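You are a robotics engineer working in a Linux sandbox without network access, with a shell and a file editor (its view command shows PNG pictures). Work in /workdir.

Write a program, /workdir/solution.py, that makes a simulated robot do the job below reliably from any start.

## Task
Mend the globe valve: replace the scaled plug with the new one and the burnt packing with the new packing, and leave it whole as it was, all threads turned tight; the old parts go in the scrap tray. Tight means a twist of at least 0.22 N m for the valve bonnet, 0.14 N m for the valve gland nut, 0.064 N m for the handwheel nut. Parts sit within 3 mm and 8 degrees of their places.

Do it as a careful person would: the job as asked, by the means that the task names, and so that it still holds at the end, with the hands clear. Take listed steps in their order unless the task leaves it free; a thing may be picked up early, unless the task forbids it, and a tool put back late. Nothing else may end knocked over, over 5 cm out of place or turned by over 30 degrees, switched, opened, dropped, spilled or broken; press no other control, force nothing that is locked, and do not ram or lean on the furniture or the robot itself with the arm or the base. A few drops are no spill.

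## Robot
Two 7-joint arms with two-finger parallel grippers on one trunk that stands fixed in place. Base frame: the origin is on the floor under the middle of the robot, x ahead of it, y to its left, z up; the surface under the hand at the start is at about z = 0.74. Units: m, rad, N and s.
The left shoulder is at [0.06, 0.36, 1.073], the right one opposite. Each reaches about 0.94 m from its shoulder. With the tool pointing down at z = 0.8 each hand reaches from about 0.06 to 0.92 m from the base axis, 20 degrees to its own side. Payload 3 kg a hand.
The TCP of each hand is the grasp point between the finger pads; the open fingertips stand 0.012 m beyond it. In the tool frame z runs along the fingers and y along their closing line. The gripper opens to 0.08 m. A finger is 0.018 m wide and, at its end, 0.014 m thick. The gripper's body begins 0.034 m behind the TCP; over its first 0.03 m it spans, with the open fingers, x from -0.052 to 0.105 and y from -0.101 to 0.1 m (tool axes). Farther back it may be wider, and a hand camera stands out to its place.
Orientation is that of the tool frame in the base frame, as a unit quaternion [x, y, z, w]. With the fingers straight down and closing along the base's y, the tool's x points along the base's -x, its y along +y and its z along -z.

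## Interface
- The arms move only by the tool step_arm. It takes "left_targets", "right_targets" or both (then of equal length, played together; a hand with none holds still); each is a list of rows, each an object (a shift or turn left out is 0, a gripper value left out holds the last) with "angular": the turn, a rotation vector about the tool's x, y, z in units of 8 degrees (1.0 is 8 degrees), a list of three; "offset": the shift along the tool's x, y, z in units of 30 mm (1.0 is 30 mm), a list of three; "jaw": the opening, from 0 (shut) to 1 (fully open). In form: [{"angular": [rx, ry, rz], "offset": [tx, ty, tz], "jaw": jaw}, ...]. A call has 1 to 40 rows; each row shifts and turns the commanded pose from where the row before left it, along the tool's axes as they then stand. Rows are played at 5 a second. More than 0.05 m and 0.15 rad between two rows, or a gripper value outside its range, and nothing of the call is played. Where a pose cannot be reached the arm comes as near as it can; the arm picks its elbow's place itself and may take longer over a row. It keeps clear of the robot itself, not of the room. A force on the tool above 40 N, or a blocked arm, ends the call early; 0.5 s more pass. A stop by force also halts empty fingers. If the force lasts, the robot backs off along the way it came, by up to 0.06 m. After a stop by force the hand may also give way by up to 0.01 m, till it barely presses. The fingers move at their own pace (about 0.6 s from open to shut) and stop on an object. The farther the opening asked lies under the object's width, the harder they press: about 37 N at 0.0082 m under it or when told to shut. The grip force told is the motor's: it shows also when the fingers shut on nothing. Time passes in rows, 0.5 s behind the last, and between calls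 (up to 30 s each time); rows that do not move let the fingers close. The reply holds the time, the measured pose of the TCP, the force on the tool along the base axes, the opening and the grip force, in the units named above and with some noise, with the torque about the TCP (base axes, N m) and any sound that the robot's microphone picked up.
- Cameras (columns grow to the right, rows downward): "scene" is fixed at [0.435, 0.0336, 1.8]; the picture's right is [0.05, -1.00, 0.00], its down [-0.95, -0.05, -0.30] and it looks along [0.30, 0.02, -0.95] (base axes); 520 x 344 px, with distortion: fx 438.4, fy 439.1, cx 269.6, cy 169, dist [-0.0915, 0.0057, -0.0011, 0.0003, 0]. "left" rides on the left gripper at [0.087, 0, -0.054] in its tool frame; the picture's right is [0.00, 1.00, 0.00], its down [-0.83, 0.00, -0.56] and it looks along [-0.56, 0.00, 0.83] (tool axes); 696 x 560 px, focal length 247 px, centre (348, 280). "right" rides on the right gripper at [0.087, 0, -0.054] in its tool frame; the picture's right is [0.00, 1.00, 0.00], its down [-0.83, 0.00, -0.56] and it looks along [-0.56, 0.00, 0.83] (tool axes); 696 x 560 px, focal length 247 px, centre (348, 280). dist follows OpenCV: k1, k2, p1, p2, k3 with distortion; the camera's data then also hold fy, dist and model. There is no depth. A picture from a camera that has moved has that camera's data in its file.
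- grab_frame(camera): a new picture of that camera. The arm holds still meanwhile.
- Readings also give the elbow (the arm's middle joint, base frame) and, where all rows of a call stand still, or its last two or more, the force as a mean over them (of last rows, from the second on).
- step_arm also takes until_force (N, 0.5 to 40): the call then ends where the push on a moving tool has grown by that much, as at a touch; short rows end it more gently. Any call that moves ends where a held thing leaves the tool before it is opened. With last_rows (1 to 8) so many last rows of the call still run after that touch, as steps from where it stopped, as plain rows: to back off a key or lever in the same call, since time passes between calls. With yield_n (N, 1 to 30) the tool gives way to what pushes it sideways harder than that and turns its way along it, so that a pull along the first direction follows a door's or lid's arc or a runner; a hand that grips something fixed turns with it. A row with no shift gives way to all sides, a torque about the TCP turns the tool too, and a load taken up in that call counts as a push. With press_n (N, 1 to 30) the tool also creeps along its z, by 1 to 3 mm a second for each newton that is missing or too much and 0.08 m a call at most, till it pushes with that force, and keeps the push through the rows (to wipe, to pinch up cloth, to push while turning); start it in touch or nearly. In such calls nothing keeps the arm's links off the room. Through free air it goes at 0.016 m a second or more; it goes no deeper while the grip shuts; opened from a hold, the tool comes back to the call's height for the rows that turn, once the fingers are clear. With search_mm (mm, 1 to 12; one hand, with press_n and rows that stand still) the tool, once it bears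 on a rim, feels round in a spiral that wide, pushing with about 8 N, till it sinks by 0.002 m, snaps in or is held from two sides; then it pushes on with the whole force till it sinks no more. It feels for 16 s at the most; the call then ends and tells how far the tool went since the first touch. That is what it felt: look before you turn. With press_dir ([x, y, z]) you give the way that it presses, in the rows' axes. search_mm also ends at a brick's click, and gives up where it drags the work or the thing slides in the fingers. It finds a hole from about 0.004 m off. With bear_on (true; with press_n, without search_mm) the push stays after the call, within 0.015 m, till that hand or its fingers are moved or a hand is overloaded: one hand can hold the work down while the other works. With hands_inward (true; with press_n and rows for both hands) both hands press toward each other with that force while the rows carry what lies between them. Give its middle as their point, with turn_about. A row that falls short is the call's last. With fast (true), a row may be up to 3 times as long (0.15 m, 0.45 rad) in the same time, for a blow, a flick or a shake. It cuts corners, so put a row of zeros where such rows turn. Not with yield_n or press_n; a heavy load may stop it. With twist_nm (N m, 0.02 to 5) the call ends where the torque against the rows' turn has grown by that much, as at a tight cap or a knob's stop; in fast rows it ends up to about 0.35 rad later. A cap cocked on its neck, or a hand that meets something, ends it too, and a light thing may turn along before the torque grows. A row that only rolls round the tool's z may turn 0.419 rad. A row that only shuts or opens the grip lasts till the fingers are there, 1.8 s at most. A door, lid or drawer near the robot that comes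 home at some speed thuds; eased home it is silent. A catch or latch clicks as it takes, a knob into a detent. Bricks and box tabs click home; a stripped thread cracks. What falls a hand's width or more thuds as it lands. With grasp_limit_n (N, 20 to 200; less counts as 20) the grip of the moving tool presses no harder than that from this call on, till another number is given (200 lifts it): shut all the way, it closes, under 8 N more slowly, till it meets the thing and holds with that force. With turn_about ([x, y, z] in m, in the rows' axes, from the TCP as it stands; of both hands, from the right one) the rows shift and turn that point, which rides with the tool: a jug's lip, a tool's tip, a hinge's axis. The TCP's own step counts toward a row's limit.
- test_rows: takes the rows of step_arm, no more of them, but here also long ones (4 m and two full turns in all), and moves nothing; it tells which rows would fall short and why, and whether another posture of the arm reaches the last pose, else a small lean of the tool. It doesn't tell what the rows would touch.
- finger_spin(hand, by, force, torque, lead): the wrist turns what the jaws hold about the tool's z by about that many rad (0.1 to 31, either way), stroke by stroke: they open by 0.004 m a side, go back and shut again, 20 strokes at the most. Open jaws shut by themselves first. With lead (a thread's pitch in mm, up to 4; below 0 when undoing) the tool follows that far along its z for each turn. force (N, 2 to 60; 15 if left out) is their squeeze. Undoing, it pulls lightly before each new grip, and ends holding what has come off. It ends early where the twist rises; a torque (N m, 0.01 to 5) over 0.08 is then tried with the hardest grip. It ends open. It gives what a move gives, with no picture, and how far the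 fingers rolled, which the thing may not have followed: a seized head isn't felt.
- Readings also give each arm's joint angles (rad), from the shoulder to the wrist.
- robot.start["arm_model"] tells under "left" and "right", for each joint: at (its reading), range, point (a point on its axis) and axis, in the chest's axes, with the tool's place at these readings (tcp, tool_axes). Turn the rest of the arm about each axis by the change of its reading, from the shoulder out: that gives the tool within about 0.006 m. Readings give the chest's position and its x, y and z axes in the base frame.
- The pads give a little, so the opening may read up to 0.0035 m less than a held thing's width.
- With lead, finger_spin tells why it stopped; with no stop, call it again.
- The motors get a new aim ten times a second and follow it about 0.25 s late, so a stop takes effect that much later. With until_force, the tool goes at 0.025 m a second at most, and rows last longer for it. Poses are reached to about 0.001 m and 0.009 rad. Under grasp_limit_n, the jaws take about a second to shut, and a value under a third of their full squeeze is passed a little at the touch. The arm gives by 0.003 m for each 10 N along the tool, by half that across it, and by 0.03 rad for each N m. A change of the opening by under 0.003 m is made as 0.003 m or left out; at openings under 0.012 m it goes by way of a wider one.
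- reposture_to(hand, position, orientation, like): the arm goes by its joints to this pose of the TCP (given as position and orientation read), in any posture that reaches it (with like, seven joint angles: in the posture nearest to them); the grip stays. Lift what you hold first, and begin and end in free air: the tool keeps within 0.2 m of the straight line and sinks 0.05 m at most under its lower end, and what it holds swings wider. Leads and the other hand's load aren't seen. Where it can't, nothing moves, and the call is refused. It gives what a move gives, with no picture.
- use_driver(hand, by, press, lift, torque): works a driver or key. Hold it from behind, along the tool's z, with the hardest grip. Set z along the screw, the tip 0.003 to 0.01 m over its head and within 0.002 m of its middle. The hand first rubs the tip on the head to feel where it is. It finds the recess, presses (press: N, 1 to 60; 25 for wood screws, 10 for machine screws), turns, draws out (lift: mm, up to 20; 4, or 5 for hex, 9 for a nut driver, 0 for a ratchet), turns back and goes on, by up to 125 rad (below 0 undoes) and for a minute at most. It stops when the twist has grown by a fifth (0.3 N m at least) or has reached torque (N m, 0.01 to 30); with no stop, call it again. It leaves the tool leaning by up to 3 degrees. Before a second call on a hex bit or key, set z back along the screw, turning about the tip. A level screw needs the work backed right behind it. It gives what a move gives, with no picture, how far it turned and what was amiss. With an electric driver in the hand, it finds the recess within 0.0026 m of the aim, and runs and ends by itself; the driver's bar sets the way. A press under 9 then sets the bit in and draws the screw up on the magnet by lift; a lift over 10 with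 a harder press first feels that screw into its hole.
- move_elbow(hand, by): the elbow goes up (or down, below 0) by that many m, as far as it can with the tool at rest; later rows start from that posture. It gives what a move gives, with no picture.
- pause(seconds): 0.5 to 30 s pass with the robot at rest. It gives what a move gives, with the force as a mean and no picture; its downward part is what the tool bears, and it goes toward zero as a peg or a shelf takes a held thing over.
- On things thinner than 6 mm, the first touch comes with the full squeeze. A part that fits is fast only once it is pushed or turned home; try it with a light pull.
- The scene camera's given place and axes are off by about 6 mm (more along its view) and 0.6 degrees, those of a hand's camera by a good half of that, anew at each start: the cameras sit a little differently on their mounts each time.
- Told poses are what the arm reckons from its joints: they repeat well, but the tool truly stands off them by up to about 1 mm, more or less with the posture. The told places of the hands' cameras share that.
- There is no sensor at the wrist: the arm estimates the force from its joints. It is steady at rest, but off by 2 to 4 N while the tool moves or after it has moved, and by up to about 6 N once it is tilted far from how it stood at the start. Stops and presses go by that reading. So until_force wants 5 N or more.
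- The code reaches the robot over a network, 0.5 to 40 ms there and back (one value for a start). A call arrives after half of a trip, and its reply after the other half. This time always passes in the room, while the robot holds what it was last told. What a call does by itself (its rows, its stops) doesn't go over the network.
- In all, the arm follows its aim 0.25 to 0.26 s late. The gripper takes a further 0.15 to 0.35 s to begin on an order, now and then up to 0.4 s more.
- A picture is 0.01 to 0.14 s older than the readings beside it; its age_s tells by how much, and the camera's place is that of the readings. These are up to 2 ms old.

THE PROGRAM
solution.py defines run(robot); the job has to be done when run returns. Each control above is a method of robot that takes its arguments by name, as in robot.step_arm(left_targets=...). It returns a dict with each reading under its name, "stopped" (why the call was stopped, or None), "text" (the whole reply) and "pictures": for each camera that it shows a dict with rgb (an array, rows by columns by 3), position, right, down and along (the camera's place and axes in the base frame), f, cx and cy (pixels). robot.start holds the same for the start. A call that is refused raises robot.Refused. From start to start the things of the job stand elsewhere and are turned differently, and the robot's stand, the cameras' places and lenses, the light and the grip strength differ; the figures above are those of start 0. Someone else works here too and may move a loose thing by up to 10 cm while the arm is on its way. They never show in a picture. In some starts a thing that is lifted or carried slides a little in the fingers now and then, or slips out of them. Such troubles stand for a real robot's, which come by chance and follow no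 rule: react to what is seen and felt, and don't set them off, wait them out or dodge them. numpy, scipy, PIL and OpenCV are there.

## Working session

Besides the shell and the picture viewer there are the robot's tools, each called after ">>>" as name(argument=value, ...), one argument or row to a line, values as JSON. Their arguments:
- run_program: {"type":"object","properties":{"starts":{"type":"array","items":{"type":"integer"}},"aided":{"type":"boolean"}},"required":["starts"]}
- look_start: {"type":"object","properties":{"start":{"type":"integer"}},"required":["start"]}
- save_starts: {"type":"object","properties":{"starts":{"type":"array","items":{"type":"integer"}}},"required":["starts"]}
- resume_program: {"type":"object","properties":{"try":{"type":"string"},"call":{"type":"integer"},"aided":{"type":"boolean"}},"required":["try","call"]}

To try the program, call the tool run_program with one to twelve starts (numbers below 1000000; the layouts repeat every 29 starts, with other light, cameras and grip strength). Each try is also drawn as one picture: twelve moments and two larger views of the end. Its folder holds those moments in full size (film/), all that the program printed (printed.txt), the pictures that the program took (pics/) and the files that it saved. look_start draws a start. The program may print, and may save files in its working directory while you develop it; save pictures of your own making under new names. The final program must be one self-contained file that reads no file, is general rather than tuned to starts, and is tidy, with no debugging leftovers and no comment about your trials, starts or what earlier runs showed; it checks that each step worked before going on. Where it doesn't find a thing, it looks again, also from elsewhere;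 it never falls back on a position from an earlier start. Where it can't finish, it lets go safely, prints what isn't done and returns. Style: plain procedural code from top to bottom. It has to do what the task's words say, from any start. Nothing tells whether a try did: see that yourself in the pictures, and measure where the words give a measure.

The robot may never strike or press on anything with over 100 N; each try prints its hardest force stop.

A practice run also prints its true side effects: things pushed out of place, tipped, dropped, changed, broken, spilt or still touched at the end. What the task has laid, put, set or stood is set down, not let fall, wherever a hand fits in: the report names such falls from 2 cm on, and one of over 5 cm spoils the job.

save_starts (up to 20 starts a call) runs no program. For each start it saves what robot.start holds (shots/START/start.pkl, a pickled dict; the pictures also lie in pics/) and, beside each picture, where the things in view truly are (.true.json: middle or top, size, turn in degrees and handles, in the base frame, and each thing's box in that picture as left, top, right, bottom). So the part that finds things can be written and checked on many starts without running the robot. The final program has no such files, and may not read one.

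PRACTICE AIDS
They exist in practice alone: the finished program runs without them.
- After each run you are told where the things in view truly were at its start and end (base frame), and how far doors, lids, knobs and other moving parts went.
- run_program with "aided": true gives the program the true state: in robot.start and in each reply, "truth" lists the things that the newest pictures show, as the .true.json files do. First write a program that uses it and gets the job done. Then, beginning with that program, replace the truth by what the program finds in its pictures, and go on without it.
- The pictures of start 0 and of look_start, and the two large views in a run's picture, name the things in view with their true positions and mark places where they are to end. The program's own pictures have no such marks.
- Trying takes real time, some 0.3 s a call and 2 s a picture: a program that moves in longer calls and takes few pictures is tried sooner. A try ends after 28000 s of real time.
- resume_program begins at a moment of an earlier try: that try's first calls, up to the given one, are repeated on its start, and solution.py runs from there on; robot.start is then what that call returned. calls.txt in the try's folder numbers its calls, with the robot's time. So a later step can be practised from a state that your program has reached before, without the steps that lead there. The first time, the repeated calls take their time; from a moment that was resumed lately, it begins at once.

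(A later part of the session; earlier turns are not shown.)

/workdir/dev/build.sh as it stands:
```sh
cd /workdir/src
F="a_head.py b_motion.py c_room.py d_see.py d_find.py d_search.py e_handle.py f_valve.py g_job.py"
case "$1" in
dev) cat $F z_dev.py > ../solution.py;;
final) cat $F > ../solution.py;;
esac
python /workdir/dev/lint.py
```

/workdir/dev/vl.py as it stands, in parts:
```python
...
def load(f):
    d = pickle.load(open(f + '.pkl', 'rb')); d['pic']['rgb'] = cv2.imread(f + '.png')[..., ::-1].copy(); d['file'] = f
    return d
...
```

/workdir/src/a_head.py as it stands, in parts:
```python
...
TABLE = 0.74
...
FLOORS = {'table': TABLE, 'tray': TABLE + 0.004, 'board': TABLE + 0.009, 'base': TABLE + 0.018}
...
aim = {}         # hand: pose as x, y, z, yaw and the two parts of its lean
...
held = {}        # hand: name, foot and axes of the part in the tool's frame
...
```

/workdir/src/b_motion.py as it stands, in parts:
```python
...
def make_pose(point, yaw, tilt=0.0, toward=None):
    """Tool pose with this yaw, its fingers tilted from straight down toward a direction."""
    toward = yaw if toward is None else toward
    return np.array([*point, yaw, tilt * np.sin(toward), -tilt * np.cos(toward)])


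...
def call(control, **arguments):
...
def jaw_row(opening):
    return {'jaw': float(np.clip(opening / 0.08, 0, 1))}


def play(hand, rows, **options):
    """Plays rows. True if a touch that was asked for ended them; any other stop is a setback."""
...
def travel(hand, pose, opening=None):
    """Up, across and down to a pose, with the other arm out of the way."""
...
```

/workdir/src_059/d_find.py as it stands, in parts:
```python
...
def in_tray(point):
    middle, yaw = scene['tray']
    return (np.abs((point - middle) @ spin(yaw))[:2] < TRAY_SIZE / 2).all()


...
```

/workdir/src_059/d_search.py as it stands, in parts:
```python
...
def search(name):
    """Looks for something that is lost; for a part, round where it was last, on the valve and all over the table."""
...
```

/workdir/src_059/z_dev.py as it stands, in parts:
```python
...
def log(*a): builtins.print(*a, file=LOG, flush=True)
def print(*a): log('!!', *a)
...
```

```bash
cd /workdir && sed -n 225,330p solution.py && sed -n 1130,1420p solution.py
```

```text
    except link['robot'].Refused as refusal:
        raise Setback(f'{control} was refused: {refusal}')
    if 'time' in reply:
        link['readings'] = reply
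    return reply


def adopt_measured(hand):
    point, axes = tool(hand)
    aim[hand] = pose_of(point, axes, bearing(hand, point) + SIDE[hand] * reading(hand, 'joint angles')[6])
    command[hand] = point, axes


def plan(hand, poses, step, turn):
    """Rows through the poses, rounded as the robot rounds them, and where they end."""
    last, (point, axes), rows = aim[hand], command[hand], []
    for pose in poses:
        change = pose - last
        count = int(np.ceil(max(np.linalg.norm(change[:3]) / step, np.linalg.norm(change[3:]) / turn, 1) - 1e-6))
        for k in range(1, count + 1):
            between = last + change * k / count
            offset = np.round(axes.T @ (between[:3] - point), 4)
            angular = np.round(Rotation.from_matrix(axes.T @ axes_of(between)).as_rotvec(), 3)
            point, axes = point + axes @ offset, axes @ Rotation.from_rotvec(angular).as_matrix()
            rows.append({'offset': (offset / 0.03).tolist(), 'angular': (angular / np.radians(8)).tolist()})
        last = pose
    return rows, (point, axes)


def reachable(hand, *poses):
    rows, _ = plan(hand, poses, 0.25, 0.5)
    try:
        return 'fall short' not in call('test_rows', **{hand + '_targets': rows[:40]})['text']
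    except Setback:
        return False


def jaw_row(opening):
    return {'jaw': float(np.clip(opening / 0.08, 0, 1))}


def play(hand, rows, **options):
    """Plays rows. True if a touch that was asked for ended them; any other stop is a setback."""
    for first in range(0, len(rows), 40):
        reply = call('step_arm', **{hand + '_targets': rows[first:first + 40]}, **options)
        stopped = reply['stopped'] or ''
        short = 'out of reach' in reply['text']
        if stopped or short:
            break
    if short or (stopped and "row's line" not in reply['text']):
        adopt_measured(hand)
    if hand in held and reading(hand, 'opening') < 0.85 * held[hand]['width']:
        adopt_measured(hand)
        name = held.pop(hand)['name']
        lose(name, aim[hand])
        dropped.add(name)
        raise Setback(f'the {name} slipped in the fingers')
    if short or (stopped and 'until_force' not in options):
        raise Setback(f'the {hand} arm did not get through: {stopped or "out of reach"}')
    return bool(stopped)


def move(hand, *poses, step=0.045, turn=0.13, before=(), after=(), opening=None, **options):
    rows, command[hand] = plan(hand, poses, step, turn)
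    aim[hand] = poses[-1]
    if opening is not None:
        rows[0].update(jaw_row(opening))
    return play(hand, [*before, *rows, *after], **options)


def glide(hand, pose, opening=None):
    """A move through free air; it also trims away drift between the plan and the readings."""
    rolling = abs(pose[3] - aim[hand][3]) > 0.6
    step = 0.045 if hand in held else 0.06
    move(hand, pose, step=step, turn=0.3 if rolling else 0.18, opening=opening, fast=True)
    (point, axes), (seen_point, seen_axes) = command[hand], tool(hand)
    error = Rotation.from_matrix(seen_axes @ axes.T).as_rotvec()
    command[hand] = point + 0.1 * (seen_point - point), Rotation.from_rotvec(0.1 * error).as_matrix() @ axes


def feel(hand, pose, force=6, step=0.002):
    """Goes slowly and straight to a pose. True if it touched something on the way."""
    start = aim[hand]
    way = (pose - start)[:3] / max(np.linalg.norm((pose - start)[:3]), 1e-9)
    touched = move(hand, pose, step=step, until_force=force)
    if touched and aim[hand] is pose:
        back = way * (way @ (tool(hand)[0] - pose[:3]))
        aim[hand] = shifted(pose, back)
        command[hand] = command[hand][0] + back, command[hand][1]
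    return touched


def set_jaws(hand, opening):
    play(hand, [jaw_row(opening)])
    return reading(hand, 'opening')


def rise(hand):
    if aim[hand][2] < TRAVEL - 0.03:
        glide(hand, at_height(aim[hand], TRAVEL))


def reposture(hand, pose):
    """Goes by the joints to a place high over a pose, with the elbow over the line from shoulder to hand."""
    height, ahead = max(aim[hand][2], pose[2], TRAVEL + 0.08), bearing(hand, pose)
    if aim[hand][2] < height - 0.01 and reachable(hand, at_height(aim[hand], height)):

def search_table(name):
    """Looks all over the table for a part, and once more at a doubtful sighting."""
    doubtful = [centre(name)] if name in loose else []
    forget(name)
    for turn in (0.0, 0.4):
        inspect(name, promising(look_round(turn), name) + doubtful)
        if name in loose:
            return
    print(f'The {name} is nowhere to be seen.')


def search(name):
    """Looks for something that is lost; for a part, round where it was last, on the valve and all over the table."""
    if name in ('valve', 'tray'):
        return search_valve() if name == 'valve' else search_tray()
    last = lost[name]
    if apart(last, scene['valve']) > 0.07 and inspect(name, [last]):
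        return
    lost[name] = last
    if not (name != 'follower' and seen_on_valve(name)) and not felt_on_valve(name):
        search_table(name)


def survey():
    """Finds the valve, the tray, the leaflet, the bare parts of the table and the two spares."""
    search_valve()
    scene['lookout'] = scene['valve'] + UP * 0.25
    views = look_round()
    find_valve(best_views(views, scene['valve'] + UP * 0.1, 3), scene['valve'], 0.05)
    map_table(views)
    find_leaflet(views)
    if not find_tray(views, scene['valve'], 0.55):
        search_tray()
    for name in ('new plug', 'new packing'):
        if not inspect(name, promising(views, name)):
            search_table(name)
        if name not in loose:
            raise Setback(f'the {name} is not to be seen')
    scene['first views'] = [view['hues'] for view in views]


# ---------------------------------------------------------------- picking up and setting down

def clearing(name):
    """The opening with which the fingers pass round a part."""
    return min(PARTS[name]['jaws'] + CLEARANCE, 0.08)


def close_on(hand, name, foot, axes):
    """Shuts the fingers and notes how the part sits in them; the pads square it up as they close."""
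    width, size, lying = set_jaws(hand, 0), PARTS[name], abs(axes[2, 2]) < 0.7
    point, tool_axes = tool(hand)
    middle, axes = tool_axes.T @ (middle_of(name, foot, axes) - point), tool_axes.T @ axes
    by_ends = abs(axes[1, 2]) > 0.7
    if lying and size['tall'] < 0.02:
        by_ends = abs(width - size['tall']) < abs(width - size['jaws'])
    if abs(width - size['tall' if by_ends else 'jaws']) > 0.004:
        set_jaws(hand, max(width + CLEARANCE, clearing(name)))
        scene['blocked'].append(aim[hand])
        lose(name, point)
        raise Setback(f'the fingers shut to {1000 * width:.1f} mm, which is not the {name}')
    if name in REVERSIBLE and axes[2, 2] > 0:
        axes = axes * [1, -1, -1]
    squared = axes[:, 2] * ([0, 1, 0] if by_ends else [1, 0, 1])
    axes = Rotation.from_rotvec(swing(axes[:, 2], squared)).as_matrix() @ axes
    forget(name)
    held[hand] = dict(name=name, foot=middle * [1, 0, 1] - axes[:, 2] * size['tall'] / 2, axes=axes, width=width)


def width_across(name, axis):
    """How wide a part is between the pads, given its axis in the tool's frame."""
    return PARTS[name]['tall' if abs(axis[1]) > 0.7 else 'jaws']


def standing_tilt(axis):
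    """The tilt of the tool at which a part stands upright, given its axis in the tool's frame."""
    return np.pi / 2 if abs(axis[1]) > 0.7 else np.arctan2(-axis[0], -axis[2])


def laying_tilt(standing):
    """The tilt of the tool at which a part lies, given that at which it stands."""
    return standing - np.copysign(np.pi / 2, standing)


def held_foot(hand):
    point, axes = tool(hand)
    return point + axes @ held[hand]['foot']


def let_go(hand):
    grip = held.pop(hand)
    dropped.discard(grip['name'])
    set_jaws(hand, grip['width'] + CLEARANCE)


def carrying_pose(hand, foot, yaw):
    """The pose with this yaw that has the held part upright on that foot."""
    pose = make_pose(foot, yaw, standing_tilt(held[hand]['axes'][:, 2]))
    return shifted(pose, -axes_of(pose) @ held[hand]['foot'])


def wrist_in_reach(hand, pose):
    fingers = axes_of(pose)[:, 2]
    wrist = pose[:3] - 0.207 * fingers - link['shoulder'][hand]
    along = wrist @ fingers
    return np.hypot(np.sqrt(wrist @ wrist - along ** 2) - 0.088, along) < REACH - 0.08


def awkwardness(hand, pose, opening, skip=None):
    """What a pose near the table costs: much where the hand barely fits, without end where it can't go."""
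    if SIDE[hand] * pose[1] < -0.27 or not all(wrist_in_reach(hand, at_height(pose, z)) for z in (pose[2], TRAVEL)):
        return np.inf
    space, ahead = room(pose, opening, skip), bearing(hand, pose[:3])
    fingers = axes_of(pose)[:, 2]
    inward = np.hypot(*fingers[:2]) - fingers @ heading(ahead)
    cost = 0.2 * abs(pose[3] - ahead) + inward - 60 * min(space, 0.025) + TIGHT * (space < 0.004)
    return cost if space > -0.001 else np.inf


def first_reachable(hand, choices):
    """Of choices that begin with a cost and a pose, the cheapest that the arm can get to from above."""
    for choice in sorted(choices, key=lambda choice: choice[0])[:12]:
        if choice[0] < np.inf:
            go_home(OTHER[hand])
            high = max(aim[hand][2], TRAVEL)
            if reachable(hand, at_height(aim[hand], high), at_height(choice[1], TRAVEL), choice[1]):
                return choice
    return None


def lowest_finger(pose):
    """How far the fingertips reach below the TCP."""
    return -(finger_points(0) @ axes_of(pose).T)[:, 2].min()


def grasp_point(name, yaw):
    """The point of a loose part that the pads should cover: near its top if it is long, else its middle."""
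    part, size = loose[name], PARTS[name]
    axis = part['axes'][:, 2]
    near_top = size['tall'] > 0.02 and axis[2] > -0.7 and abs(axis @ heading(yaw + np.pi / 2)) < 0.7
    return part['foot'] + axis * (size['grip'] - 0.004 if near_top else size['tall'] / 2)


def grasp_pose(name, yaw, tilt, ahead):
    pose = make_pose(grasp_point(name, yaw) + ahead * heading(yaw), yaw, tilt)
    pose = shifted(pose, -0.004 * axes_of(pose)[:, 2])
    return at_height(pose, max(pose[2], loose[name]['floor'] + lowest_finger(pose) + 0.001))


def grasp_choices(hand, name):
    """Ways to take a loose part, in four ranks: straight from above, fit to stand it up with, other, and tight."""
    part, ranks = loose[name], ([], [], [], [])
    axis, middle = part['axes'][:, 2], mid_yaw(hand, part['foot'])
    yaws = middle + np.radians(np.arange(-150, 151, 15))
    if abs(axis[2]) < 0.7:
        yaws = middle + wrap(np.arctan2(axis[1], axis[0]) + np.arange(4) * np.pi / 2 - middle)
    blocked = [bad for bad in scene['blocked'] if apart(bad, part['foot']) < 0.04]
    hemmed = blocked or gap(centre(name)[None], name)[0] < 0.02
    tilts = np.radians([0, 9, 14, 18, 22, 26, 35, 45, -9, -16, -22, -27, -32, -38, -48])
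    for yaw, tilt, ahead in product(yaws[np.abs(yaws - middle) < 2.7], tilts, (0, -0.005, 0.005) if hemmed else (0,)):
        pose = grasp_pose(name, yaw, tilt, ahead)
        inside = axis @ axes_of(pose)
        needed = standing_tilt(-inside if name in REVERSIBLE and inside[2] > 0 else inside)
        opening = width_across(name, inside) + CLEARANCE
        tips = finger_points(opening) @ axes_of(pose).T + pose[:3]
        cost = awkwardness(hand, pose, opening, name) + 6 * np.mean(clutter_gap(tips) < -0.01) + 100 * abs(ahead)
        cost += sum(TIGHT if apart(bad, pose) < 0.003 else 1 for bad in blocked if abs(wrap(yaw - bad[3], np.pi)) < 0.6)
        rank = 0 if abs(needed) < 0.05 else 1 if (-1.45 if name == 'spindle' else -1.33) < needed < 0.82 else 2
        placing = tilt if rank == 0 else needed if rank == 1 else laying_tilt(needed)
        ranks[3 if cost > TIGHT / 2 else rank].append((cost + 2 * abs(placing), pose, yaw, tilt, ahead))
    return ranks


def pick_up(hand, name, yaw, tilt, ahead):
    """Takes a loose part in a way that was planned for how it was last seen."""
    pose, before = grasp_pose(name, yaw, tilt, ahead), loose[name]
    opening = width_across(name, before['axes'][:, 2] @ axes_of(pose)) + CLEARANCE
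    middle = centre(name)
    travel(hand, shifted(pose, UP * (0.05 + 0.06 * max(tilt, 0))), opening)
    if not see_loose(look(hand), name, middle):
        lose(name, middle)
        raise Setback(f'the {name} is not where it was')
    part = loose[name]
    axis, moved = part['axes'][:, 2], np.linalg.norm(centre(name) - middle)
    if moved > 0.015 or not same_way(name, axis, before['axes'][:, 2]):
        raise Setback(f'the {name} has moved')
    if abs(axis[2]) < 0.7:
        yaw += wrap(np.arctan2(axis[1], axis[0]) - yaw, np.pi / 2)
    pose = grasp_pose(name, yaw, tilt, ahead)
    glide(hand, shifted(pose, UP * 0.025))
    on_floor = pose[2] - lowest_finger(pose) < part['floor'] + 0.002
    if feel(hand, shifted(pose, -UP * 0.004 * on_floor), step=0.001 if on_floor else 0.004):
        if tool(hand)[0][2] - lowest_finger(pose) > grasp_point(name, yaw)[2] + 0.0005:
            scene['blocked'].append(pose)
            raise Setback(f'something is in the way of the fingers at the {name}')
        move(hand, shifted(aim[hand], UP * min(0.0012, PARTS[name]['tall'] / 10)))
    close_on(hand, name, part['foot'], part['axes'])
    glide(hand, shifted(aim[hand], UP * 0.03))


def placing_pose(hand, spot, yaw, tilt):
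    """The pose in which the held part is over a spot and either it or a fingertip touches down."""
    grip, pose = held[hand], make_pose(spot, yaw, tilt)
    foot, axes = axes_of(pose) @ grip['foot'], axes_of(pose) @ grip['axes']
    depth = max(underside(grip['name'], axes[:, 2]) - foot[2], lowest_finger(pose))
    return shifted(pose, UP * depth - middle_of(grip['name'], foot, axes) * [1, 1, 0])


def placing_tilts(hand):
    """Tilts of the tool for standing the held part, for laying it, and none; a squat part settles by itself."""
    upright = standing_tilt(held[hand]['axes'][:, 2])
    slacks = np.radians([0, 8, 15, 22] if PARTS[held[hand]['name']]['tall'] < 0.035 else [0])
    return [goal - np.clip(goal, -slack, slack) for goal in (upright, laying_tilt(upright)) for slack in slacks] + [0.0]


def placing_choices(hand, spot, tilt):
    """Ways to set the held part down; one that will lie should have its foot pointing away from the arm."""
    choices, away = [], heading(bearing(hand, spot) + 0.7 * SIDE[hand])
    for yaw in mid_yaw(hand, spot) + np.radians(np.arange(-150, 151, 15)):
        pose = placing_pose(hand, spot, yaw, tilt)
        pointing = axes_of(pose) @ held[hand]['axes'][:, 2] @ away
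        choices.append((awkwardness(hand, pose, held[hand]['width'] + CLEARANCE) + pointing, pose, yaw))
    return choices


def set_down(hand, spot, view=None):
    """Sets the held part on a spot of the table or the tray, upright if that can be done."""
    name = held[hand]['name']
    see_held(hand, view or look(hand))
    for tilt in placing_tilts(hand):
        choice = first_reachable(hand, placing_choices(hand, spot, tilt))
        if choice:
            break
    else:
        raise Setback(f'there is no way to set the {name} down')
    pose = choice[1]
    travel(hand, shifted(pose, UP * (0.018 + BONNET_HANG * (name == 'spindle') * (1 + (abs(tilt) > 0.3)))))
    feel(hand, shifted(pose, -UP * 0.008))
    opinions[name] = spot, [[(axes_of(pose) @ held[hand]['axes'][:, 2], 0.07)]]
    let_go(hand)
    lose(name, spot)
    glide(hand, shifted(aim[hand], UP * (0.05 + 0.06 * max(tilt, 0))))
    if not see_loose(look(hand), name, spot):
        raise Setback(f'the {name} is not where it was set down')


def plan_grasp(name, hands, last_rank):
    """The best hand and way, up to a rank, to take a loose part that is wanted upright in one of some hands."""
    nearest = sorted(SIDE, key=lambda hand: distance(hand, loose[name]['foot']))
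    ranks = {hand: grasp_choices(hand, name) for hand in SIDE}
    for rank, hand in [(0, hand) for hand in hands] + list(product(range(last_rank + 1), nearest)):
        choice = first_reachable(hand, ranks[hand][rank])
        if choice:
            return hand, name, *choice[2:]
    return None


def plan_step(name, hands):
    """A way to take a loose part or, if it is hemmed in, to take another one from beside it."""
    foot, axis = loose[name]['foot'], loose[name]['axes'][:, 2]
    beside = [other for other, part in loose.items() if other != name and not scrapped(other)
              and rod_gap(part['foot'][None], foot, axis, PARTS[name]['tall'], PARTS[other]['wide'] / 2)[0] < 0.03]
    for which, last_rank in [(name, 2), *((other, 2) for other in beside), (name, 3)]:
        way = plan_grasp(which, hands, last_rank)
        if way:
            return way
    scene['blocked'].append(make_pose(centre(name), 0.0))
    lose(name, foot)
    raise Setback(f'there is no way to take hold of the {name}')


def fetch(name, hands, upright=True):
    """Gets a loose part into one of these hands, by way of a nearer spot if it has to be taken anew."""
    if name not in loose:
        lose(name, scene['valve'])
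        raise Missing(f'the {name} has not been found')
    for _ in range(6):
        hand, taken, *way = plan_step(name, hands)
        pick_up(hand, taken, *way)
        if taken == name and hand in hands and (not upright or abs(standing_tilt(held[hand]['axes'][:, 2])) < 0.05):
            return hand
        set_down(hand, free_spot({hand, hands[0]}))
    raise Setback(f'the {name} does not come to stand')


def make_safe():
    """Lifts the hands clear, lets go of the wheel and sets down whatever is held."""
    for hand in SIDE:
        if hand != link['holding'] and hand not in link['home']:
            if hand not in held and reading(hand, 'finger_force') > 5:
```

```bash
cd /workdir && cat src/z_dev.py && grep -n "let fall\|dropped" -r runs/059_start1076/*.txt | head; ls runs/059_start1076 runs/047_start90
```

```text
# ---- development hooks
import builtins, pickle, time, json, os, traceback, functools
np.set_printoptions(precision=4, suppress=True, linewidth=220)
LOG = open('log.txt', 'a')
def log(*a): builtins.print(*a, file=LOG, flush=True)
def print(*a): log('!!', *a)
KNOWN, COUNT, DEPTH, LAST = {}, [0], [0], {}
CFG = json.load(open('/workdir/dev/cfg.json'))
NAMES = {'nut': 'handwheel nut', 'wheel': 'red handwheel', 'gland': 'valve gland nut', 'follower': 'gland follower', 'old packing': 'burnt packing', 'washer': 'wheel washer',
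         'new packing': 'new packing', 'bonnet': 'valve bonnet', 'spindle': 'valve spindle', 'old plug': 'scaled plug', 'new plug': 'new plug'}
_call = call
def call(control, **a):
    if COUNT[0] == 0:
        for t in link['robot'].start.get('truth', []): KNOWN[t['name']] = t
    try: r = _call(control, **a)
    except Setback as e: log('   refused', e); raise
    COUNT[0] += 1
    for t in r.get('truth', []): KNOWN[t['name']] = t
    ind = ' ' * DEPTH[0]
    if control == 'test_rows':
        if 'fall short' in r['text']: log(ind, f'#{COUNT[0]} test', r['text'][:150])
        return r
    if control == 'pause': return r
    h = a.get('hand') or a.get('camera') or ('left' if 'left_targets' in a else 'right')
    if control == 'grab_frame':
        pic = r['pictures'][h]; n = f'p{COUNT[0]:04d}'
        cv2.imwrite(n + '.png', pic['rgb'][..., ::-1])
        st = {k: v for k, v in link['readings'].items() if k not in ('pictures', 'text', 'arm_model', 'truth')}
        tag = ' '.join(f.name for f in traceback.extract_stack()[-12:-1] if f.name not in ('g', 'persist', 'run', 'look'))
        pickle.dump(dict(pic={k: v for k, v in pic.items() if k != 'rgb'}, state=st, hand=h, tag=tag, known=dict(KNOWN), held=held, loose=loose, fitted=fitted, lost=lost, settled=True,
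                         holding=link['holding'], shoulder=link['shoulder'], cameras=cameras, scene={k: v for k, v in scene.items() if k not in ('bare', 'first views')}), open(n + '.pkl', 'wb'))
        log(ind, f'#{COUNT[0]} pic {h}')
        return r
    p, R = tool(h)
    o = {k: v for k, v in a.items() if 'targets' not in k and k not in ('hand', 'fast', 'position', 'orientation', 'like')}
    rows = a.get(h + '_targets', []); q = r[h + '_joint angles']
    log(ind, f"#{COUNT[0]} [{r['time']:.0f}] {h[0]} {control[:4]} n={len(rows)} {o or ''} p={p} yaw={np.degrees(aim[h][3]):.0f} t={np.degrees(np.hypot(*aim[h][4:])):.0f} d={((p-aim[h][:3])*1000).round(1)} F={r[h+'_contact_force']} Mz={r[h+'_moment'][2]} w={r[h+'_opening']} q3={q[2]:.1f} q7={q[6]:.1f}")
    for l in r['text'].split('\n'):
        if not l.startswith(('time', 'left_', 'right_', 'chest', 'left joints', 'right joints', 'stops so far')): log(ind, '     |', l.replace("the force on the tool changed by as much as was asked; the commanded pose now lies on the row's line, as far along as the tool got", 'touch'))
    return r
def traced(f):
    @functools.wraps(f)
    def g(*a, **k):
        log(' ' * DEPTH[0] + '>', f.__name__, *[x for x in a if isinstance(x, (str, float, int))], f"t={link['readings']['time']:.0f}")
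        DEPTH[0] += 1
        try: return f(*a, **k)
        except Setback as e: log(' ' * DEPTH[0] + '< Setback', f.__name__, e); raise
        finally: DEPTH[0] -= 1
    return g
for _n in 'survey hold_wheel release_wheel unscrew unscrew_bonnet unscrew_from_above lift_off draw_off set_down fetch pick_up lower_onto screw_down tighten square_spindle search search_table inspect seen_on_valve felt_on_valve make_safe'.split():
    globals()[_n] = traced(globals()[_n])
def watch(name, report):
    f = globals()[name]
    def g(*a, **k):
        r = f(*a, **k)
        try: report(r, *a, **k)
        except Exception as e: log('   (report)', name, repr(e))
        return r
    globals()[name] = g
def mm(v): return (1000 * np.array(v)).round(1)
def off(name, foot, axes):
    t = KNOWN.get(NAMES[name])
    return '-' if not t else f"err={mm(middle_of(name, foot, axes) - t['centre'])} tilt={np.degrees(np.arccos(np.clip(axes[2, 2], -1, 1))):.0f}/{t['tilt']}"
watch('refine', lambda r, v, n, *a: LAST.setdefault('loose', []).append(round(float(r[0]), 2)))
watch('fit_valve', lambda r, *a: LAST.update(valve=r[0]))
watch('fit_rigid', lambda r, *a: LAST.update(rigid=r[0]))
watch('see_loose', lambda r, v, n, near: log('@L', n, bool(r), sorted(LAST.pop('loose', []))[-2:], *((off(n, loose[n]['foot'], loose[n]['axes']), loose[n]['floor']) if r else ())))
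watch('likely_places', lambda r, v, n, *a: len(v) > 1 and (LAST.pop('loose', 0), log('@P', n, [(round(float(f[0]), 2), *f[1][:2].round(3).tolist(), int(np.degrees(f[2]))) for f, *_ in r[:4]])))
watch('see_valve', lambda r, h: log('@V', round(LAST['valve'], 2), scene['valve'][:2], mm(scene['valve'] - KNOWN['globe valve body']['centre'])[:2] if KNOWN else ''))
watch('see_valve_yaw', lambda r, v: log('@Y', round(LAST['rigid'], 2), round(np.degrees(scene['valve yaw'])), KNOWN.get('globe valve body', {}).get('yaw', -90) + 90))
watch('find_tray', lambda r, *a: log('@T', r, scene['tray'], KNOWN.get('scrap tray', {}).get('centre')))
watch('find_leaflet', lambda r, *a: log('@F', round(LAST['rigid'], 2), scene.get('leaflet'), KNOWN.get('globe valve leaflet', {}).get('centre')))
watch('height_on_valve', lambda r, v, n: log('@H', n, r and mm(r - rest_height(n)), LAST.get('height'), KNOWN and r and mm(r + TABLE - KNOWN[NAMES[n]]['foot_top_z'][0])))
watch('see_held', lambda r, h, v: log('@G', held[h]['name'], mm(held[h]['foot']), round(np.degrees(standing_tilt(held[h]['axes'][:, 2])), 1), off(held[h]['name'], held_foot(h), tool(h)[1] @ held[h]['axes'])))
_see_held = see_held
def see_held(h, v):
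    log('@g', held[h]['name'], mm(held[h]['foot']), off(held[h]['name'], held_foot(h), tool(h)[1] @ held[h]['axes'])); _see_held(h, v)
_persist = persist
STEP = [0]
STORES = ('aim', 'command', 'held', 'loose', 'lost', 'fitted', 'scene', 'cameras', 'KNOWN')
def persist(task, step, *a):
    STEP[0] += 1
    res = CFG.get('resume')
    if res:
        k = CFG['step']
        if STEP[0] < k: return
        if STEP[0] == k:
            st = pickle.load(open(f'/workdir/runs/{res}/state{k}.pkl', 'rb'))
            for n in STORES: globals()[n].clear(); globals()[n].update(st[n])
            link.update(st['link']); COUNT[0] = st['count']
            scene['first views'] = pickle.load(open(f'/workdir/runs/{res}/state2.pkl', 'rb'))['scene']['first views']
    if STEP[0] > CFG.get('last', 99) or STEP[0] in CFG.get('skip', []): return
    st = {n: globals()[n] for n in STORES}
    if STEP[0] > 2: st['scene'] = {k: v for k, v in scene.items() if k != 'first views'}
    st.update(link={k: v for k, v in link.items() if k not in ('robot', 'readings')}, count=COUNT[0])
    pickle.dump(st, open(f'state{STEP[0]}.pkl', 'wb'))
    log(f"=== step {STEP[0]} {task} call={COUNT[0]} t={link['readings']['time']:.0f}")
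    return _persist(task, step, *a)
if CFG.get('extra'): exec(open('/workdir/dev/' + CFG['extra']).read())
_run = run
def run(robot):
    if 'arm_model' not in robot.start:
        s0 = pickle.load(open('/workdir/shots/0/start.pkl', 'rb'))
        robot.start['arm_model'] = s0['arm_model']
    try: _run(robot)
    except Exception: log('Error', traceback.format_exc()); builtins.print(traceback.format_exc()[-150:])
    for n, t in KNOWN.items():
        if 'centre' in t: log('END', n, t['centre'], t.get('yaw'), t.get('tilt'))
runs/047_start90:
calls.txt
film
film.png
log.txt
p0003.pkl
p0003.png
p0005.pkl
p0005.png
p0011.pkl
p0011.png
p0013.pkl
p0013.png
p0020.pkl
p0020.png
p0024.pkl
p0024.png
p0028.pkl
p0028.png
p0032.pkl
p0032.png
p0039.pkl
p0039.png
p0043.pkl
p0043.png
p0051.pkl
p0051.png
p0057.pkl
p0057.png
p0066.pkl
p0066.png
p0074.pkl
p0074.png
p0113.pkl
p0113.png
p0122.pkl
p0122.png
p0128.pkl
p0128.png
p0136.pkl
p0136.png
p0146.pkl
p0146.png
p0152.pkl
p0152.png
p0158.pkl
p0158.png
p0168.pkl
p0168.png
p0174.pkl
p0174.png
p0196.pkl
p0196.png
p0205.pkl
p0205.png
p0211.pkl
p0211.png
p0217.pkl
p0217.png
p0227.pkl
p0227.png
p0233.pkl
p0233.png
p0300.pkl
p0300.png
p0306.pkl
p0306.png
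p0315.pkl
p0315.png
p0325.pkl
p0325.png
p0335.pkl
p0335.png
p0344.pkl
p0344.png
p0353.pkl
p0353.png
p0359.pkl
p0359.png
p0369.pkl
p0369.png
p0375.pkl
p0375.png
p0381.pkl
p0381.png
p0391.pkl
p0391.png
p0401.pkl
p0401.png
p0410.pkl
p0410.png
p0419.pkl
p0419.png
p0430.pkl
p0430.png
p0440.pkl
p0440.png
p0447.pkl
p0447.png
p0456.pkl
p0456.png
p0466.pkl
p0466.png
p0473.pkl
p0473.png
p0479.pkl
p0479.png
p0486.pkl
p0486.png
p0496.pkl
p0496.png
p0503.pkl
p0503.png
p0514.pkl
p0514.png
p0521.pkl
p0521.png
p0527.pkl
p0527.png
p0538.pkl
p0538.png
p0545.pkl
p0545.png
p0551.pkl
p0551.png
p0560.pkl
p0560.png
p0591.pkl
p0591.png
p0594.pkl
p0594.png
p0598.pkl
p0598.png
p0602.pkl
p0602.png
p0613.pkl
p0613.png
p0624.pkl
p0624.png
p0631.pkl
p0631.png
p0637.pkl
p0637.png
p0648.pkl
p0648.png
p0655.pkl
p0655.png
p0661.pkl
p0661.png
p0674.pkl
p0674.png
p0682.pkl
p0682.png
p0707.pkl
p0707.png
p0710.pkl
p0710.png
p0728.pkl
p0728.png
pics
printed.txt
solution.py
state1.pkl
state10.pkl
state11.pkl
state12.pkl
state13.pkl
state14.pkl
state15.pkl
state16.pkl
state17.pkl
state18.pkl
state19.pkl
state2.pkl
state3.pkl
state4.pkl
state5.pkl
state6.pkl
state7.pkl
state8.pkl
state9.pkl

runs/059_start1076:
calls.txt
film
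film.png
pics
printed.txt
solution.py
```

```bash
cd /workdir && cat > dev/drop2.py <<'EOF'
DONE2 = set()
RNG2 = np.random.default_rng()
_set_down2 = set_down
def set_down(hand, spot, view=None):
    name = held[hand]['name']
    if name in ('old plug', 'old packing') and abs(spot[2] - FLOORS['tray']) < 1e-6 and in_tray(spot) and name not in DONE2:
        DONE2.add(name)
        travel(hand, make_pose(np.array([*spot[:2], TABLE + RNG2.uniform(0.11, 0.17)]), aim[hand][3]))
        log('@DROP', name)
        call('step_arm', **{hand + '_targets': [jaw_row(held[hand]['width'] + 0.012), {}, {}, {}, {'jaw': 0}, {}]})
        play(hand, [{}])
    return _set_down2(hand, spot, view)
EOF
echo '{"extra":"drop2.py","last":10}' > dev/cfg.json && sh dev/build.sh dev
```

```text
unused {'os', 'time'}
lines 1889 long []
```

>>> run_program(
  starts=[3,11,17,24,37,49],
  aided=true,
)

```text
start 3: the program ran to its end; ended at 751 s after 478 calls; force stops 0; side effects: globe plug worn was dropped, not set down; scaled plug was let fall 9 cm into its place; picture: runs/061_start3/film.png
truly, at the start (base frame, m): new plug middle [0.679, 0.36, 0.774], turned 156.0 degrees; new packing middle [0.908, 0.369, 0.745], turned 25.0 degrees; red handwheel middle [0.735, 0.08, 0.9], turned -90.0 degrees; wheel washer middle [0.735, 0.08, 0.907], turned -90.0 degrees; valve bonnet middle [0.735, 0.08, 0.836], turned -90.0 degrees; valve gland nut middle [0.735, 0.08, 0.868], turned -90.0 degrees; handwheel nut middle [0.735, 0.08, 0.916], turned -90.0 degrees; globe scrap top [0.745, -0.167, 0.744], turned -54.0 degrees; scrap tray middle [0.745, -0.167, 0.751], turned -54.0 degrees
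truly, at the end (base frame, m): new packing middle [0.908, 0.369, 0.745], turned 25.0 degrees; valve spindle middle [0.604, -0.07, 0.786], turned -106.0 degrees; gland follower middle [0.525, 0.0, 0.744], turned -104.0 degrees; red handwheel middle [0.585, 0.18, 0.745], turned -87.0 degrees; wheel washer middle [0.606, 0.019, 0.742], turned -100.0 degrees; valve bonnet middle [0.604, -0.07, 0.764], turned -22.0 degrees; valve gland nut middle [0.524, 0.099, 0.756], turned -3.0 degrees; handwheel nut middle [0.604, 0.102, 0.746], turned 63.0 degrees; scaled plug middle [0.75, -0.131, 0.754], turned -178.0 degrees; burnt packing middle [0.733, -0.152, 0.749], turned 88.0 degrees; globe scrap top [0.746, -0.167, 0.744], turned -54.0 degrees; yellow duster middle [0.518, -0.645, 0.759], its own corners [[0.622, -0.724, 0.756], [0.555, -0.627, 0.743], [0.515, -0.489, 0.741], [0.435, -0.733, 0.741]], 35% lying open

start 11: the program ran to its end; ended at 715 s after 477 calls; force stops 0; side effects: globe packing worn was dropped, not set down; burnt packing was let fall 13 cm into its place; picture: runs/061_start11/film.png
truly, at the start (base frame, m): new plug middle [0.77, 0.205, 0.774], turned 21.0 degrees; new packing middle [0.6, -0.051, 0.745], turned 22.0 degrees; red handwheel middle [0.685, -0.07, 0.9], turned -90.0 degrees; wheel washer middle [0.685, -0.07, 0.907], turned -90.0 degrees; valve bonnet middle [0.685, -0.07, 0.836], turned -90.0 degrees; valve gland nut middle [0.685, -0.07, 0.868], turned -90.0 degrees; handwheel nut middle [0.685, -0.07, 0.916], turned -90.0 degrees; globe scrap top [0.712, -0.275, 0.744], turned -69.0 degrees; scrap tray middle [0.712, -0.275, 0.751], turned -69.0 degrees; globe valve body middle [0.685, -0.07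, 0.781], turned -90.0 degrees
truly, at the end (base frame, m): new plug middle [0.77, 0.205, 0.774], turned 21.0 degrees; new packing middle [0.6, -0.051, 0.745], turned 22.0 degrees; valve spindle middle [0.544, -0.27, 0.786], turned -102.0 degrees; gland follower middle [0.496, -0.169, 0.744], turned -92.0 degrees; red handwheel middle [0.592, -0.18, 0.745], turned -99.0 degrees; wheel washer middle [0.515, -0.048, 0.742], turned -81.0 degrees; valve bonnet middle [0.544, -0.27, 0.764], turned -28.0 degrees; valve gland nut middle [0.554, 0.03, 0.756], turned -63.0 degrees; handwheel nut middle [0.555, -0.119, 0.746], turned -20.0 degrees; scaled plug middle [0.717, -0.294, 0.769], turned -90.0 degrees; burnt packing middle [0.702, -0.256, 0.749], turned -35.0 degrees; globe scrap top [0.712, -0.274, 0.744], turned -69.0 degrees

start 17: the program ran to its end; ended at 648 s after 416 calls; force stops 0; side effects: globe packing worn was dropped, not set down; globe plug worn was dropped, not set down; scaled plug was let fall 7 cm into its place; burnt packing was let fall 10 cm into its place; picture: runs/061_start17/film.png
truly, at the start (base frame, m): new plug middle [0.813, 0.214, 0.774], turned 110.0 degrees; new packing middle [0.588, -0.042, 0.745], turned 144.0 degrees; red handwheel middle [0.685, -0.12, 0.9], turned -90.0 degrees; wheel washer middle [0.685, -0.12, 0.907], turned -90.0 degrees; valve bonnet middle [0.685, -0.12, 0.836], turned -90.0 degrees; valve gland nut middle [0.685, -0.12, 0.868], turned -90.0 degrees; handwheel nut middle [0.685, -0.12, 0.916], turned -90.0 degrees; globe scrap top [0.683, -0.322, 0.744], turned -67.0 degrees
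truly, at the end (base frame, m): new plug middle [0.813, 0.214, 0.774], turned 110.0 degrees; new packing middle [0.588, -0.042, 0.745], turned 144.0 degrees; valve spindle middle [0.535, -0.299, 0.786], turned -100.0 degrees; gland follower middle [0.554, 0.03, 0.744], turned -73.0 degrees; red handwheel middle [0.506, -0.069, 0.745], turned -78.0 degrees; wheel washer middle [0.555, -0.221, 0.742], turned -98.0 degrees; valve bonnet middle [0.535, -0.299, 0.764], turned -32.0 degrees; valve gland nut middle [0.484, -0.17, 0.756], turned -76.0 degrees; handwheel nut middle [0.555, -0.14, 0.746], turned 113.0 degrees; scaled plug middle [0.69, -0.34, 0.769], turned -108.0 degrees; burnt packing middle [0.673, -0.304, 0.749], turned -60.0 degrees; globe scrap top [0.683, -0.322, 0.744], turned -67.0 degrees

start 24: the program ran to its end; ended at 650 s after 410 calls; force stops 0; side effects: globe plug worn was dropped, not set down; globe packing worn was dropped, not set down; scaled plug was let fall 9 cm into its place; burnt packing was let fall 8 cm into its place; picture: runs/061_start24/film.png
truly, at the start (base frame, m): new plug middle [0.823, 0.229, 0.753], turned 172.0 degrees; new packing middle [0.572, 0.085, 0.745], turned -3.0 degrees; red handwheel middle [0.735, 0.03, 0.9], turned -90.0 degrees; wheel washer middle [0.735, 0.03, 0.907], turned -90.0 degrees; valve bonnet middle [0.735, 0.03, 0.836], turned -90.0 degrees; valve gland nut middle [0.735, 0.03, 0.868], turned -90.0 degrees; handwheel nut middle [0.735, 0.03, 0.916], turned -90.0 degrees; globe scrap top [0.719, -0.182, 0.744], turned -129.0 degrees
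truly, at the end (base frame, m): new plug middle [0.823, 0.229, 0.753], turned 172.0 degrees; new packing middle [0.572, 0.085, 0.745], turned -3.0 degrees; valve spindle middle [0.494, 0.091, 0.786], turned -72.0 degrees; gland follower middle [0.506, -0.11, 0.744], turned -106.0 degrees; red handwheel middle [0.525, -0.011, 0.745], turned -82.0 degrees; wheel washer middle [0.605, -0.07, 0.742], turned -73.0 degrees; valve bonnet middle [0.494, 0.09, 0.764], turned -39.0 degrees; valve gland nut middle [0.585, -0.15, 0.756], turned -49.0 degrees; handwheel nut middle [0.603, 0.009, 0.746], turned 124.0 degrees; scaled plug middle [0.704, -0.198, 0.769], turned -105.0 degrees; burnt packing middle [0.73, -0.166, 0.749], turned -94.0 degrees; globe scrap top [0.719, -0.182, 0.744], turned -129.0 degrees; yellow duster middle [0.518, -0.695, 0.759], its own corners [[0.621, -0.775, 0.756], [0.554, -0.677, 0.743], [0.515, -0.539, 0.741], [0.435, -0.784, 0.741]], 35% lying open

start 37: the program ran to its end; ended at 667 s after 421 calls; force stops 0; side effects: globe packing worn was dropped, not set down; burnt packing was let fall 10 cm into its place; picture: runs/061_start37/film.png
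truly, at the start (base frame, m): new plug middle [0.832, 0.174, 0.765], turned 71.0 degrees; new packing middle [0.773, -0.044, 0.745], turned -161.0 degrees; red handwheel middle [0.685, -0.12, 0.9], turned -90.0 degrees; wheel washer middle [0.685, -0.12, 0.907], turned -90.0 degrees; valve bonnet middle [0.685, -0.12, 0.836], turned -90.0 degrees; valve gland nut middle [0.685, -0.12, 0.868], turned -90.0 degrees; handwheel nut middle [0.685, -0.12, 0.916], turned -90.0 degrees; globe scrap top [0.719, -0.323, 0.744], turned -88.0 degrees; valve spares board middle [0.66, 0.164, 0.75], turned -98.0 degrees
truly, at the end (base frame, m): new plug middle [0.832, 0.174, 0.765], turned 71.0 degrees; new packing middle [0.773, -0.044, 0.745], turned -161.0 degrees; valve spindle middle [0.525, 0.02, 0.786], turned -72.0 degrees; gland follower middle [0.555, -0.319, 0.744], turned -108.0 degrees; red handwheel middle [0.555, -0.22, 0.745], turned -95.0 degrees; wheel washer middle [0.555, -0.059, 0.742], turned -70.0 degrees; valve bonnet middle [0.525, 0.02, 0.764], turned -1.0 degrees; valve gland nut middle [0.474, -0.09, 0.756], turned -86.0 degrees; handwheel nut middle [0.554, -0.14, 0.746], turned 115.0 degrees; scaled plug middle [0.721, -0.343, 0.769], turned -109.0 degrees; burnt packing middle [0.756, -0.285, 0.753], turned 53.0 degrees; globe scrap top [0.72, -0.323, 0.744], turned -88.0 degrees

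start 49: the program ran to its end; ended at 651 s after 427 calls; force stops 0; side effects: globe plug worn was dropped, not set down; globe packing worn was dropped, not set down; scaled plug was let fall 8 cm into its place; burnt packing was let fall 5 cm into its place; picture: runs/061_start49/film.png
truly, at the start (base frame, m): new plug middle [0.758, 0.151, 0.765], turned -65.0 degrees; new packing middle [0.793, 0.376, 0.749], turned -24.0 degrees; red handwheel middle [0.685, 0.03, 0.9], turned -90.0 degrees; wheel washer middle [0.685, 0.03, 0.907], turned -90.0 degrees; valve bonnet middle [0.685, 0.03, 0.836], turned -90.0 degrees; valve gland nut middle [0.685, 0.03, 0.868], turned -90.0 degrees; handwheel nut middle [0.685, 0.03, 0.916], turned -90.0 degrees; globe scrap top [0.704, -0.181, 0.744], turned -88.0 degrees; scrap tray middle [0.704, -0.181, 0.751], turned -88.0 degrees
truly, at the end (base frame, m): new plug middle [0.758, 0.151, 0.765], turned -65.0 degrees; new packing middle [0.793, 0.376, 0.749], turned -24.0 degrees; valve spindle middle [0.473, -0.1, 0.786], turned -87.0 degrees; gland follower middle [0.534, -0.151, 0.744], turned -97.0 degrees; red handwheel middle [0.555, 0.09, 0.745], turned -93.0 degrees; wheel washer middle [0.555, -0.07, 0.742], turned -92.0 degrees; valve bonnet middle [0.473, -0.1, 0.764], turned 1.0 degrees; valve gland nut middle [0.474, -0.011, 0.756], turned -26.0 degrees; handwheel nut middle [0.555, 0.01, 0.746], turned -9.0 degrees; scaled plug middle [0.704, -0.202, 0.769], turned -106.0 degrees; burnt packing middle [0.702, -0.161, 0.749], turned -30.0 degrees; globe scrap top [0.704, -0.181, 0.744], turned -88.0 degrees; yellow duster middle [0.468, -0.695, 0.759], its own corners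 [[0.571, -0.775, 0.756], [0.504, -0.677, 0.743], [0.465, -0.539, 0.741], [0.385, -0.784, 0.741]], 35% lying open
```

```bash
cd /workdir && for s in 3 11 17 24 37 49; do echo "== $s"; grep -n "=== step \(8\|9\|10\)\|@DROP\|!!\|> pick_up\|> set_down\|> fetch" runs/061_start$s/log.txt | sed -n '/step 8/,$p' | cut -c1-150; done
```

```text
== 3
285:=== step 8 scrap the burnt packing call=279 t=498
299:> set_down left t=511
311:> fetch old packing t=521
315: > pick_up right old packing 0.4921121533729118 0.0 0 t=529
332:@DROP old packing
336:!! Setback while trying to scrap the burnt packing: the old packing slipped in the fingers.
347:> fetch old packing t=559
348: > pick_up right old packing 0.281536099911591 0.0 0 t=559
364:> set_down right t=579
375:=== step 9 lift out the bonnet and the spindle call=360 t=588
390:> set_down left t=605
403:=== step 10 scrap the scaled plug call=385 t=617
416:> set_down left t=628
429:> fetch old plug t=639
433: > pick_up right old plug 0.8075577361964335 0.0 0 t=650
448:@DROP old plug
451:!! Setback while trying to scrap the scaled plug: the old plug slipped in the fingers.
462:> fetch old plug t=678
463: > pick_up right old plug 0.1315935698340689 0.4537856055185257 0 t=678
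474:!! Setback while trying to scrap the scaled plug: something is in the way of the fingers at the old plug.
478:> fetch old plug t=699
479: > pick_up right old plug 1.6531045321591151 -0.15707963267948966 0 t=699
489:!! Setback while trying to scrap the scaled plug: something is in the way of the fingers at the old plug.
493:> fetch old plug t=714
494: > pick_up right old plug 1.6963149723268707 -0.15707963267948966 0 t=714
504:!! Setback while trying to scrap the scaled plug: something is in the way of the fingers at the old plug.
508:> fetch old plug t=730
509: > pick_up right old plug 1.6972274778436667 -0.15707963267948966 0 t=730
519:!! Setback while trying to scrap the scaled plug: something is in the way of the fingers at the old plug.
523:!! The valve is mended.
== 11
325:=== step 8 scrap the burnt packing call=330 t=561
344:@DROP old packing
348:!! Setback while trying to scrap the burnt packing: the old packing slipped in the fingers.
359:> fetch old packing t=588
360: > pick_up right old packing -0.6269256115530715 0.0 0 t=588
376:> set_down right t=608
387:=== step 9 lift out the bonnet and the spindle call=384 t=617
400:> set_down right t=629
413:=== step 10 scrap the scaled plug call=406 t=641
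431:!! Setback while trying to scrap the scaled plug: the old plug slipped in the fingers.
459:@DROP old plug
463:!! Setback while trying to scrap the scaled plug: the old plug slipped in the fingers.
474:> fetch old plug t=682
475: > pick_up right old plug 0.09891951774146046 0.0 0 t=682
489:> set_down right t=702
500:!! The valve is mended.
== 17
288:=== step 8 scrap the burnt packing call=284 t=504
307:@DROP old packing
311:!! Setback while trying to scrap the burnt packing: the old packing slipped in the fingers.
322:> fetch old packing t=534
323: > pick_up right old packing -0.20911300221761386 0.0 0 t=534
339:> set_down right t=555
350:=== step 9 lift out the bonnet and the spindle call=338 t=564
363:> set_down right t=574
376:=== step 10 scrap the scaled plug call=360 t=586
395:@DROP old plug
398:!! Setback while trying to scrap the scaled plug: the old plug slipped in the fingers.
409:> fetch old plug t=614
410: > pick_up right old plug 0.03260506114151085 0.0 0 t=614
424:> set_down right t=633
435:!! The valve is mended.
== 24
290:=== step 8 scrap the burnt packing call=278 t=505
309:@DROP old packing
312:!! Setback while trying to scrap the burnt packing: the old packing slipped in the fingers.
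323:> fetch old packing t=536
324: > pick_up right old packing 0.8055236549293094 0.0 0 t=536
340:> set_down right t=558
351:=== step 9 lift out the bonnet and the spindle call=332 t=567
364:> set_down right t=577
377:=== step 10 scrap the scaled plug call=354 t=590
396:@DROP old plug
399:!! Setback while trying to scrap the scaled plug: the old plug slipped in the fingers.
410:> fetch old plug t=616
411: > pick_up right old plug 0.24615485104799073 0.0 0 t=616
425:> set_down right t=636
436:!! The valve is mended.
== 37
284:=== step 8 scrap the burnt packing call=279 t=511
303:@DROP old packing
307:!! Setback while trying to scrap the burnt packing: the old packing slipped in the fingers.
318:> fetch old packing t=540
319: > pick_up right old packing -0.5685643700972114 0.0 0 t=540
330:!! Setback while trying to scrap the burnt packing: something is in the way of the fingers at the old packing.
334:> fetch old packing t=553
335: > pick_up right old packing 0.9273157302528704 0.24434609527920614 0 t=553
345:!! Setback while trying to scrap the burnt packing: something is in the way of the fingers at the old packing.
349:> fetch old packing t=564
350: > pick_up right old packing 0.99241632648515 0.3141592653589793 0.005 t=564
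360:!! Setback while trying to scrap the burnt packing: something is in the way of the fingers at the old packing.
364:> fetch old packing t=575
365: > pick_up right old packing -0.6408839555734427 0.0 0.005 t=575
375:!! Setback while trying to scrap the burnt packing: something is in the way of the fingers at the old packing.
379:=== step 9 lift out the bonnet and the spindle call=344 t=586
391:> set_down right t=595
404:=== step 10 scrap the scaled plug call=365 t=607
423:@DROP old plug
426:!! Setback while trying to scrap the scaled plug: the old plug slipped in the fingers.
437:> fetch old plug t=633
438: > pick_up right old plug 0.025817203981244208 0.0 0 t=633
452:> set_down right t=653
463:!! The valve is mended.
== 49
311:=== step 8 scrap the burnt packing call=292 t=509
330:@DROP old packing
334:!! Setback while trying to scrap the burnt packing: the old packing slipped in the fingers.
347:> fetch old packing t=542
348: > pick_up right old packing 1.0869448736080045 0.0 0 t=542
364:> set_down right t=562
375:=== step 9 lift out the bonnet and the spindle call=349 t=572
388:> set_down right t=583
401:=== step 10 scrap the scaled plug call=371 t=596
420:@DROP old plug
424:!! Setback while trying to scrap the scaled plug: the old plug slipped in the fingers.
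435:> fetch old plug t=620
436: > pick_up right old plug 0.24029571544011774 0.0 0 t=620
450:> set_down right t=637
461:!! The valve is mended.
```

```bash
cd /workdir && python - <<'EOF'
import pickle,glob,re,numpy as np
for s in (3,11,17,24,37,49):
    d=f'runs/061_start{s}'
    L=open(d+'/log.txt').read().split('\n')
    print('==',s)
    cur=0; drops=[]
    for l in L:
        m=re.search(r'#(\d+) ',l)
        if m: cur=int(m[1])
        if '@DROP' in l: drops.append((cur,l.split('@DROP ')[1]))
    pk=sorted(glob.glob(d+'/p0*.pkl'))
    for c,n in drops:
        nm={'old plug':'scaled plug','old packing':'burnt packing'}[n]
        seq=[]
        for p in pk:
            k=int(p[-8:-4])
            if c<k<c+70:
                t=pickle.load(open(p,'rb'))['known'].get(nm)
                e=(tuple(np.round(t['centre'],3)),t.get('tilt'))
                if not seq or seq[-1][1]!=e: seq.append((k,e))
        print(n,c,[(k,[float(x) for x in e[0]],e[1]) for k,e in seq])
EOF
```

```text
== 3
old packing 325 [(334, [0.733, -0.153, 0.85], 0), (351, [0.716, -0.177, 0.963], 180), (360, [0.733, -0.152, 0.749], 180)]
old plug 429 [(438, [0.75, -0.132, 0.754], 98), (463, [0.75, -0.131, 0.754], 98)]
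== 11
old packing 349 [(358, [0.703, -0.257, 0.749], 0), (375, [0.68, -0.279, 0.96], 0), (384, [0.702, -0.256, 0.749], 0)]
old plug 439 [(448, [0.718, -0.294, 0.769], 0), (464, [0.681, -0.279, 0.948], 0), (473, [0.717, -0.294, 0.769], 0)]
== 17
old packing 303 [(312, [0.69, -0.328, 0.749], 0), (329, [0.651, -0.323, 0.962], 0), (338, [0.673, -0.304, 0.749], 0)]
old plug 378 [(387, [0.688, -0.34, 0.769], 0), (403, [0.651, -0.323, 0.947], 1), (412, [0.69, -0.34, 0.769], 0)]
== 24
old packing 297 [(306, [0.729, -0.166, 0.749], 0), (323, [0.688, -0.19, 0.962], 1), (332, [0.73, -0.166, 0.749], 0)]
old plug 372 [(381, [0.705, -0.198, 0.769], 0), (397, [0.688, -0.19, 0.948], 0), (406, [0.704, -0.198, 0.769], 0)]
== 37
old packing 298 [(307, [0.756, -0.285, 0.753], 90)]
old plug 383 [(392, [0.721, -0.343, 0.769], 0), (408, [0.692, -0.325, 0.948], 1), (417, [0.721, -0.343, 0.769], 0)]
== 49
old packing 311 [(323, [0.703, -0.16, 0.749], 0), (340, [0.674, -0.188, 0.962], 1), (349, [0.702, -0.161, 0.749], 0)]
old plug 389 [(398, [0.704, -0.202, 0.769], 0), (414, [0.674, -0.19, 0.948], 0), (423, [0.704, -0.202, 0.769], 0)]
```

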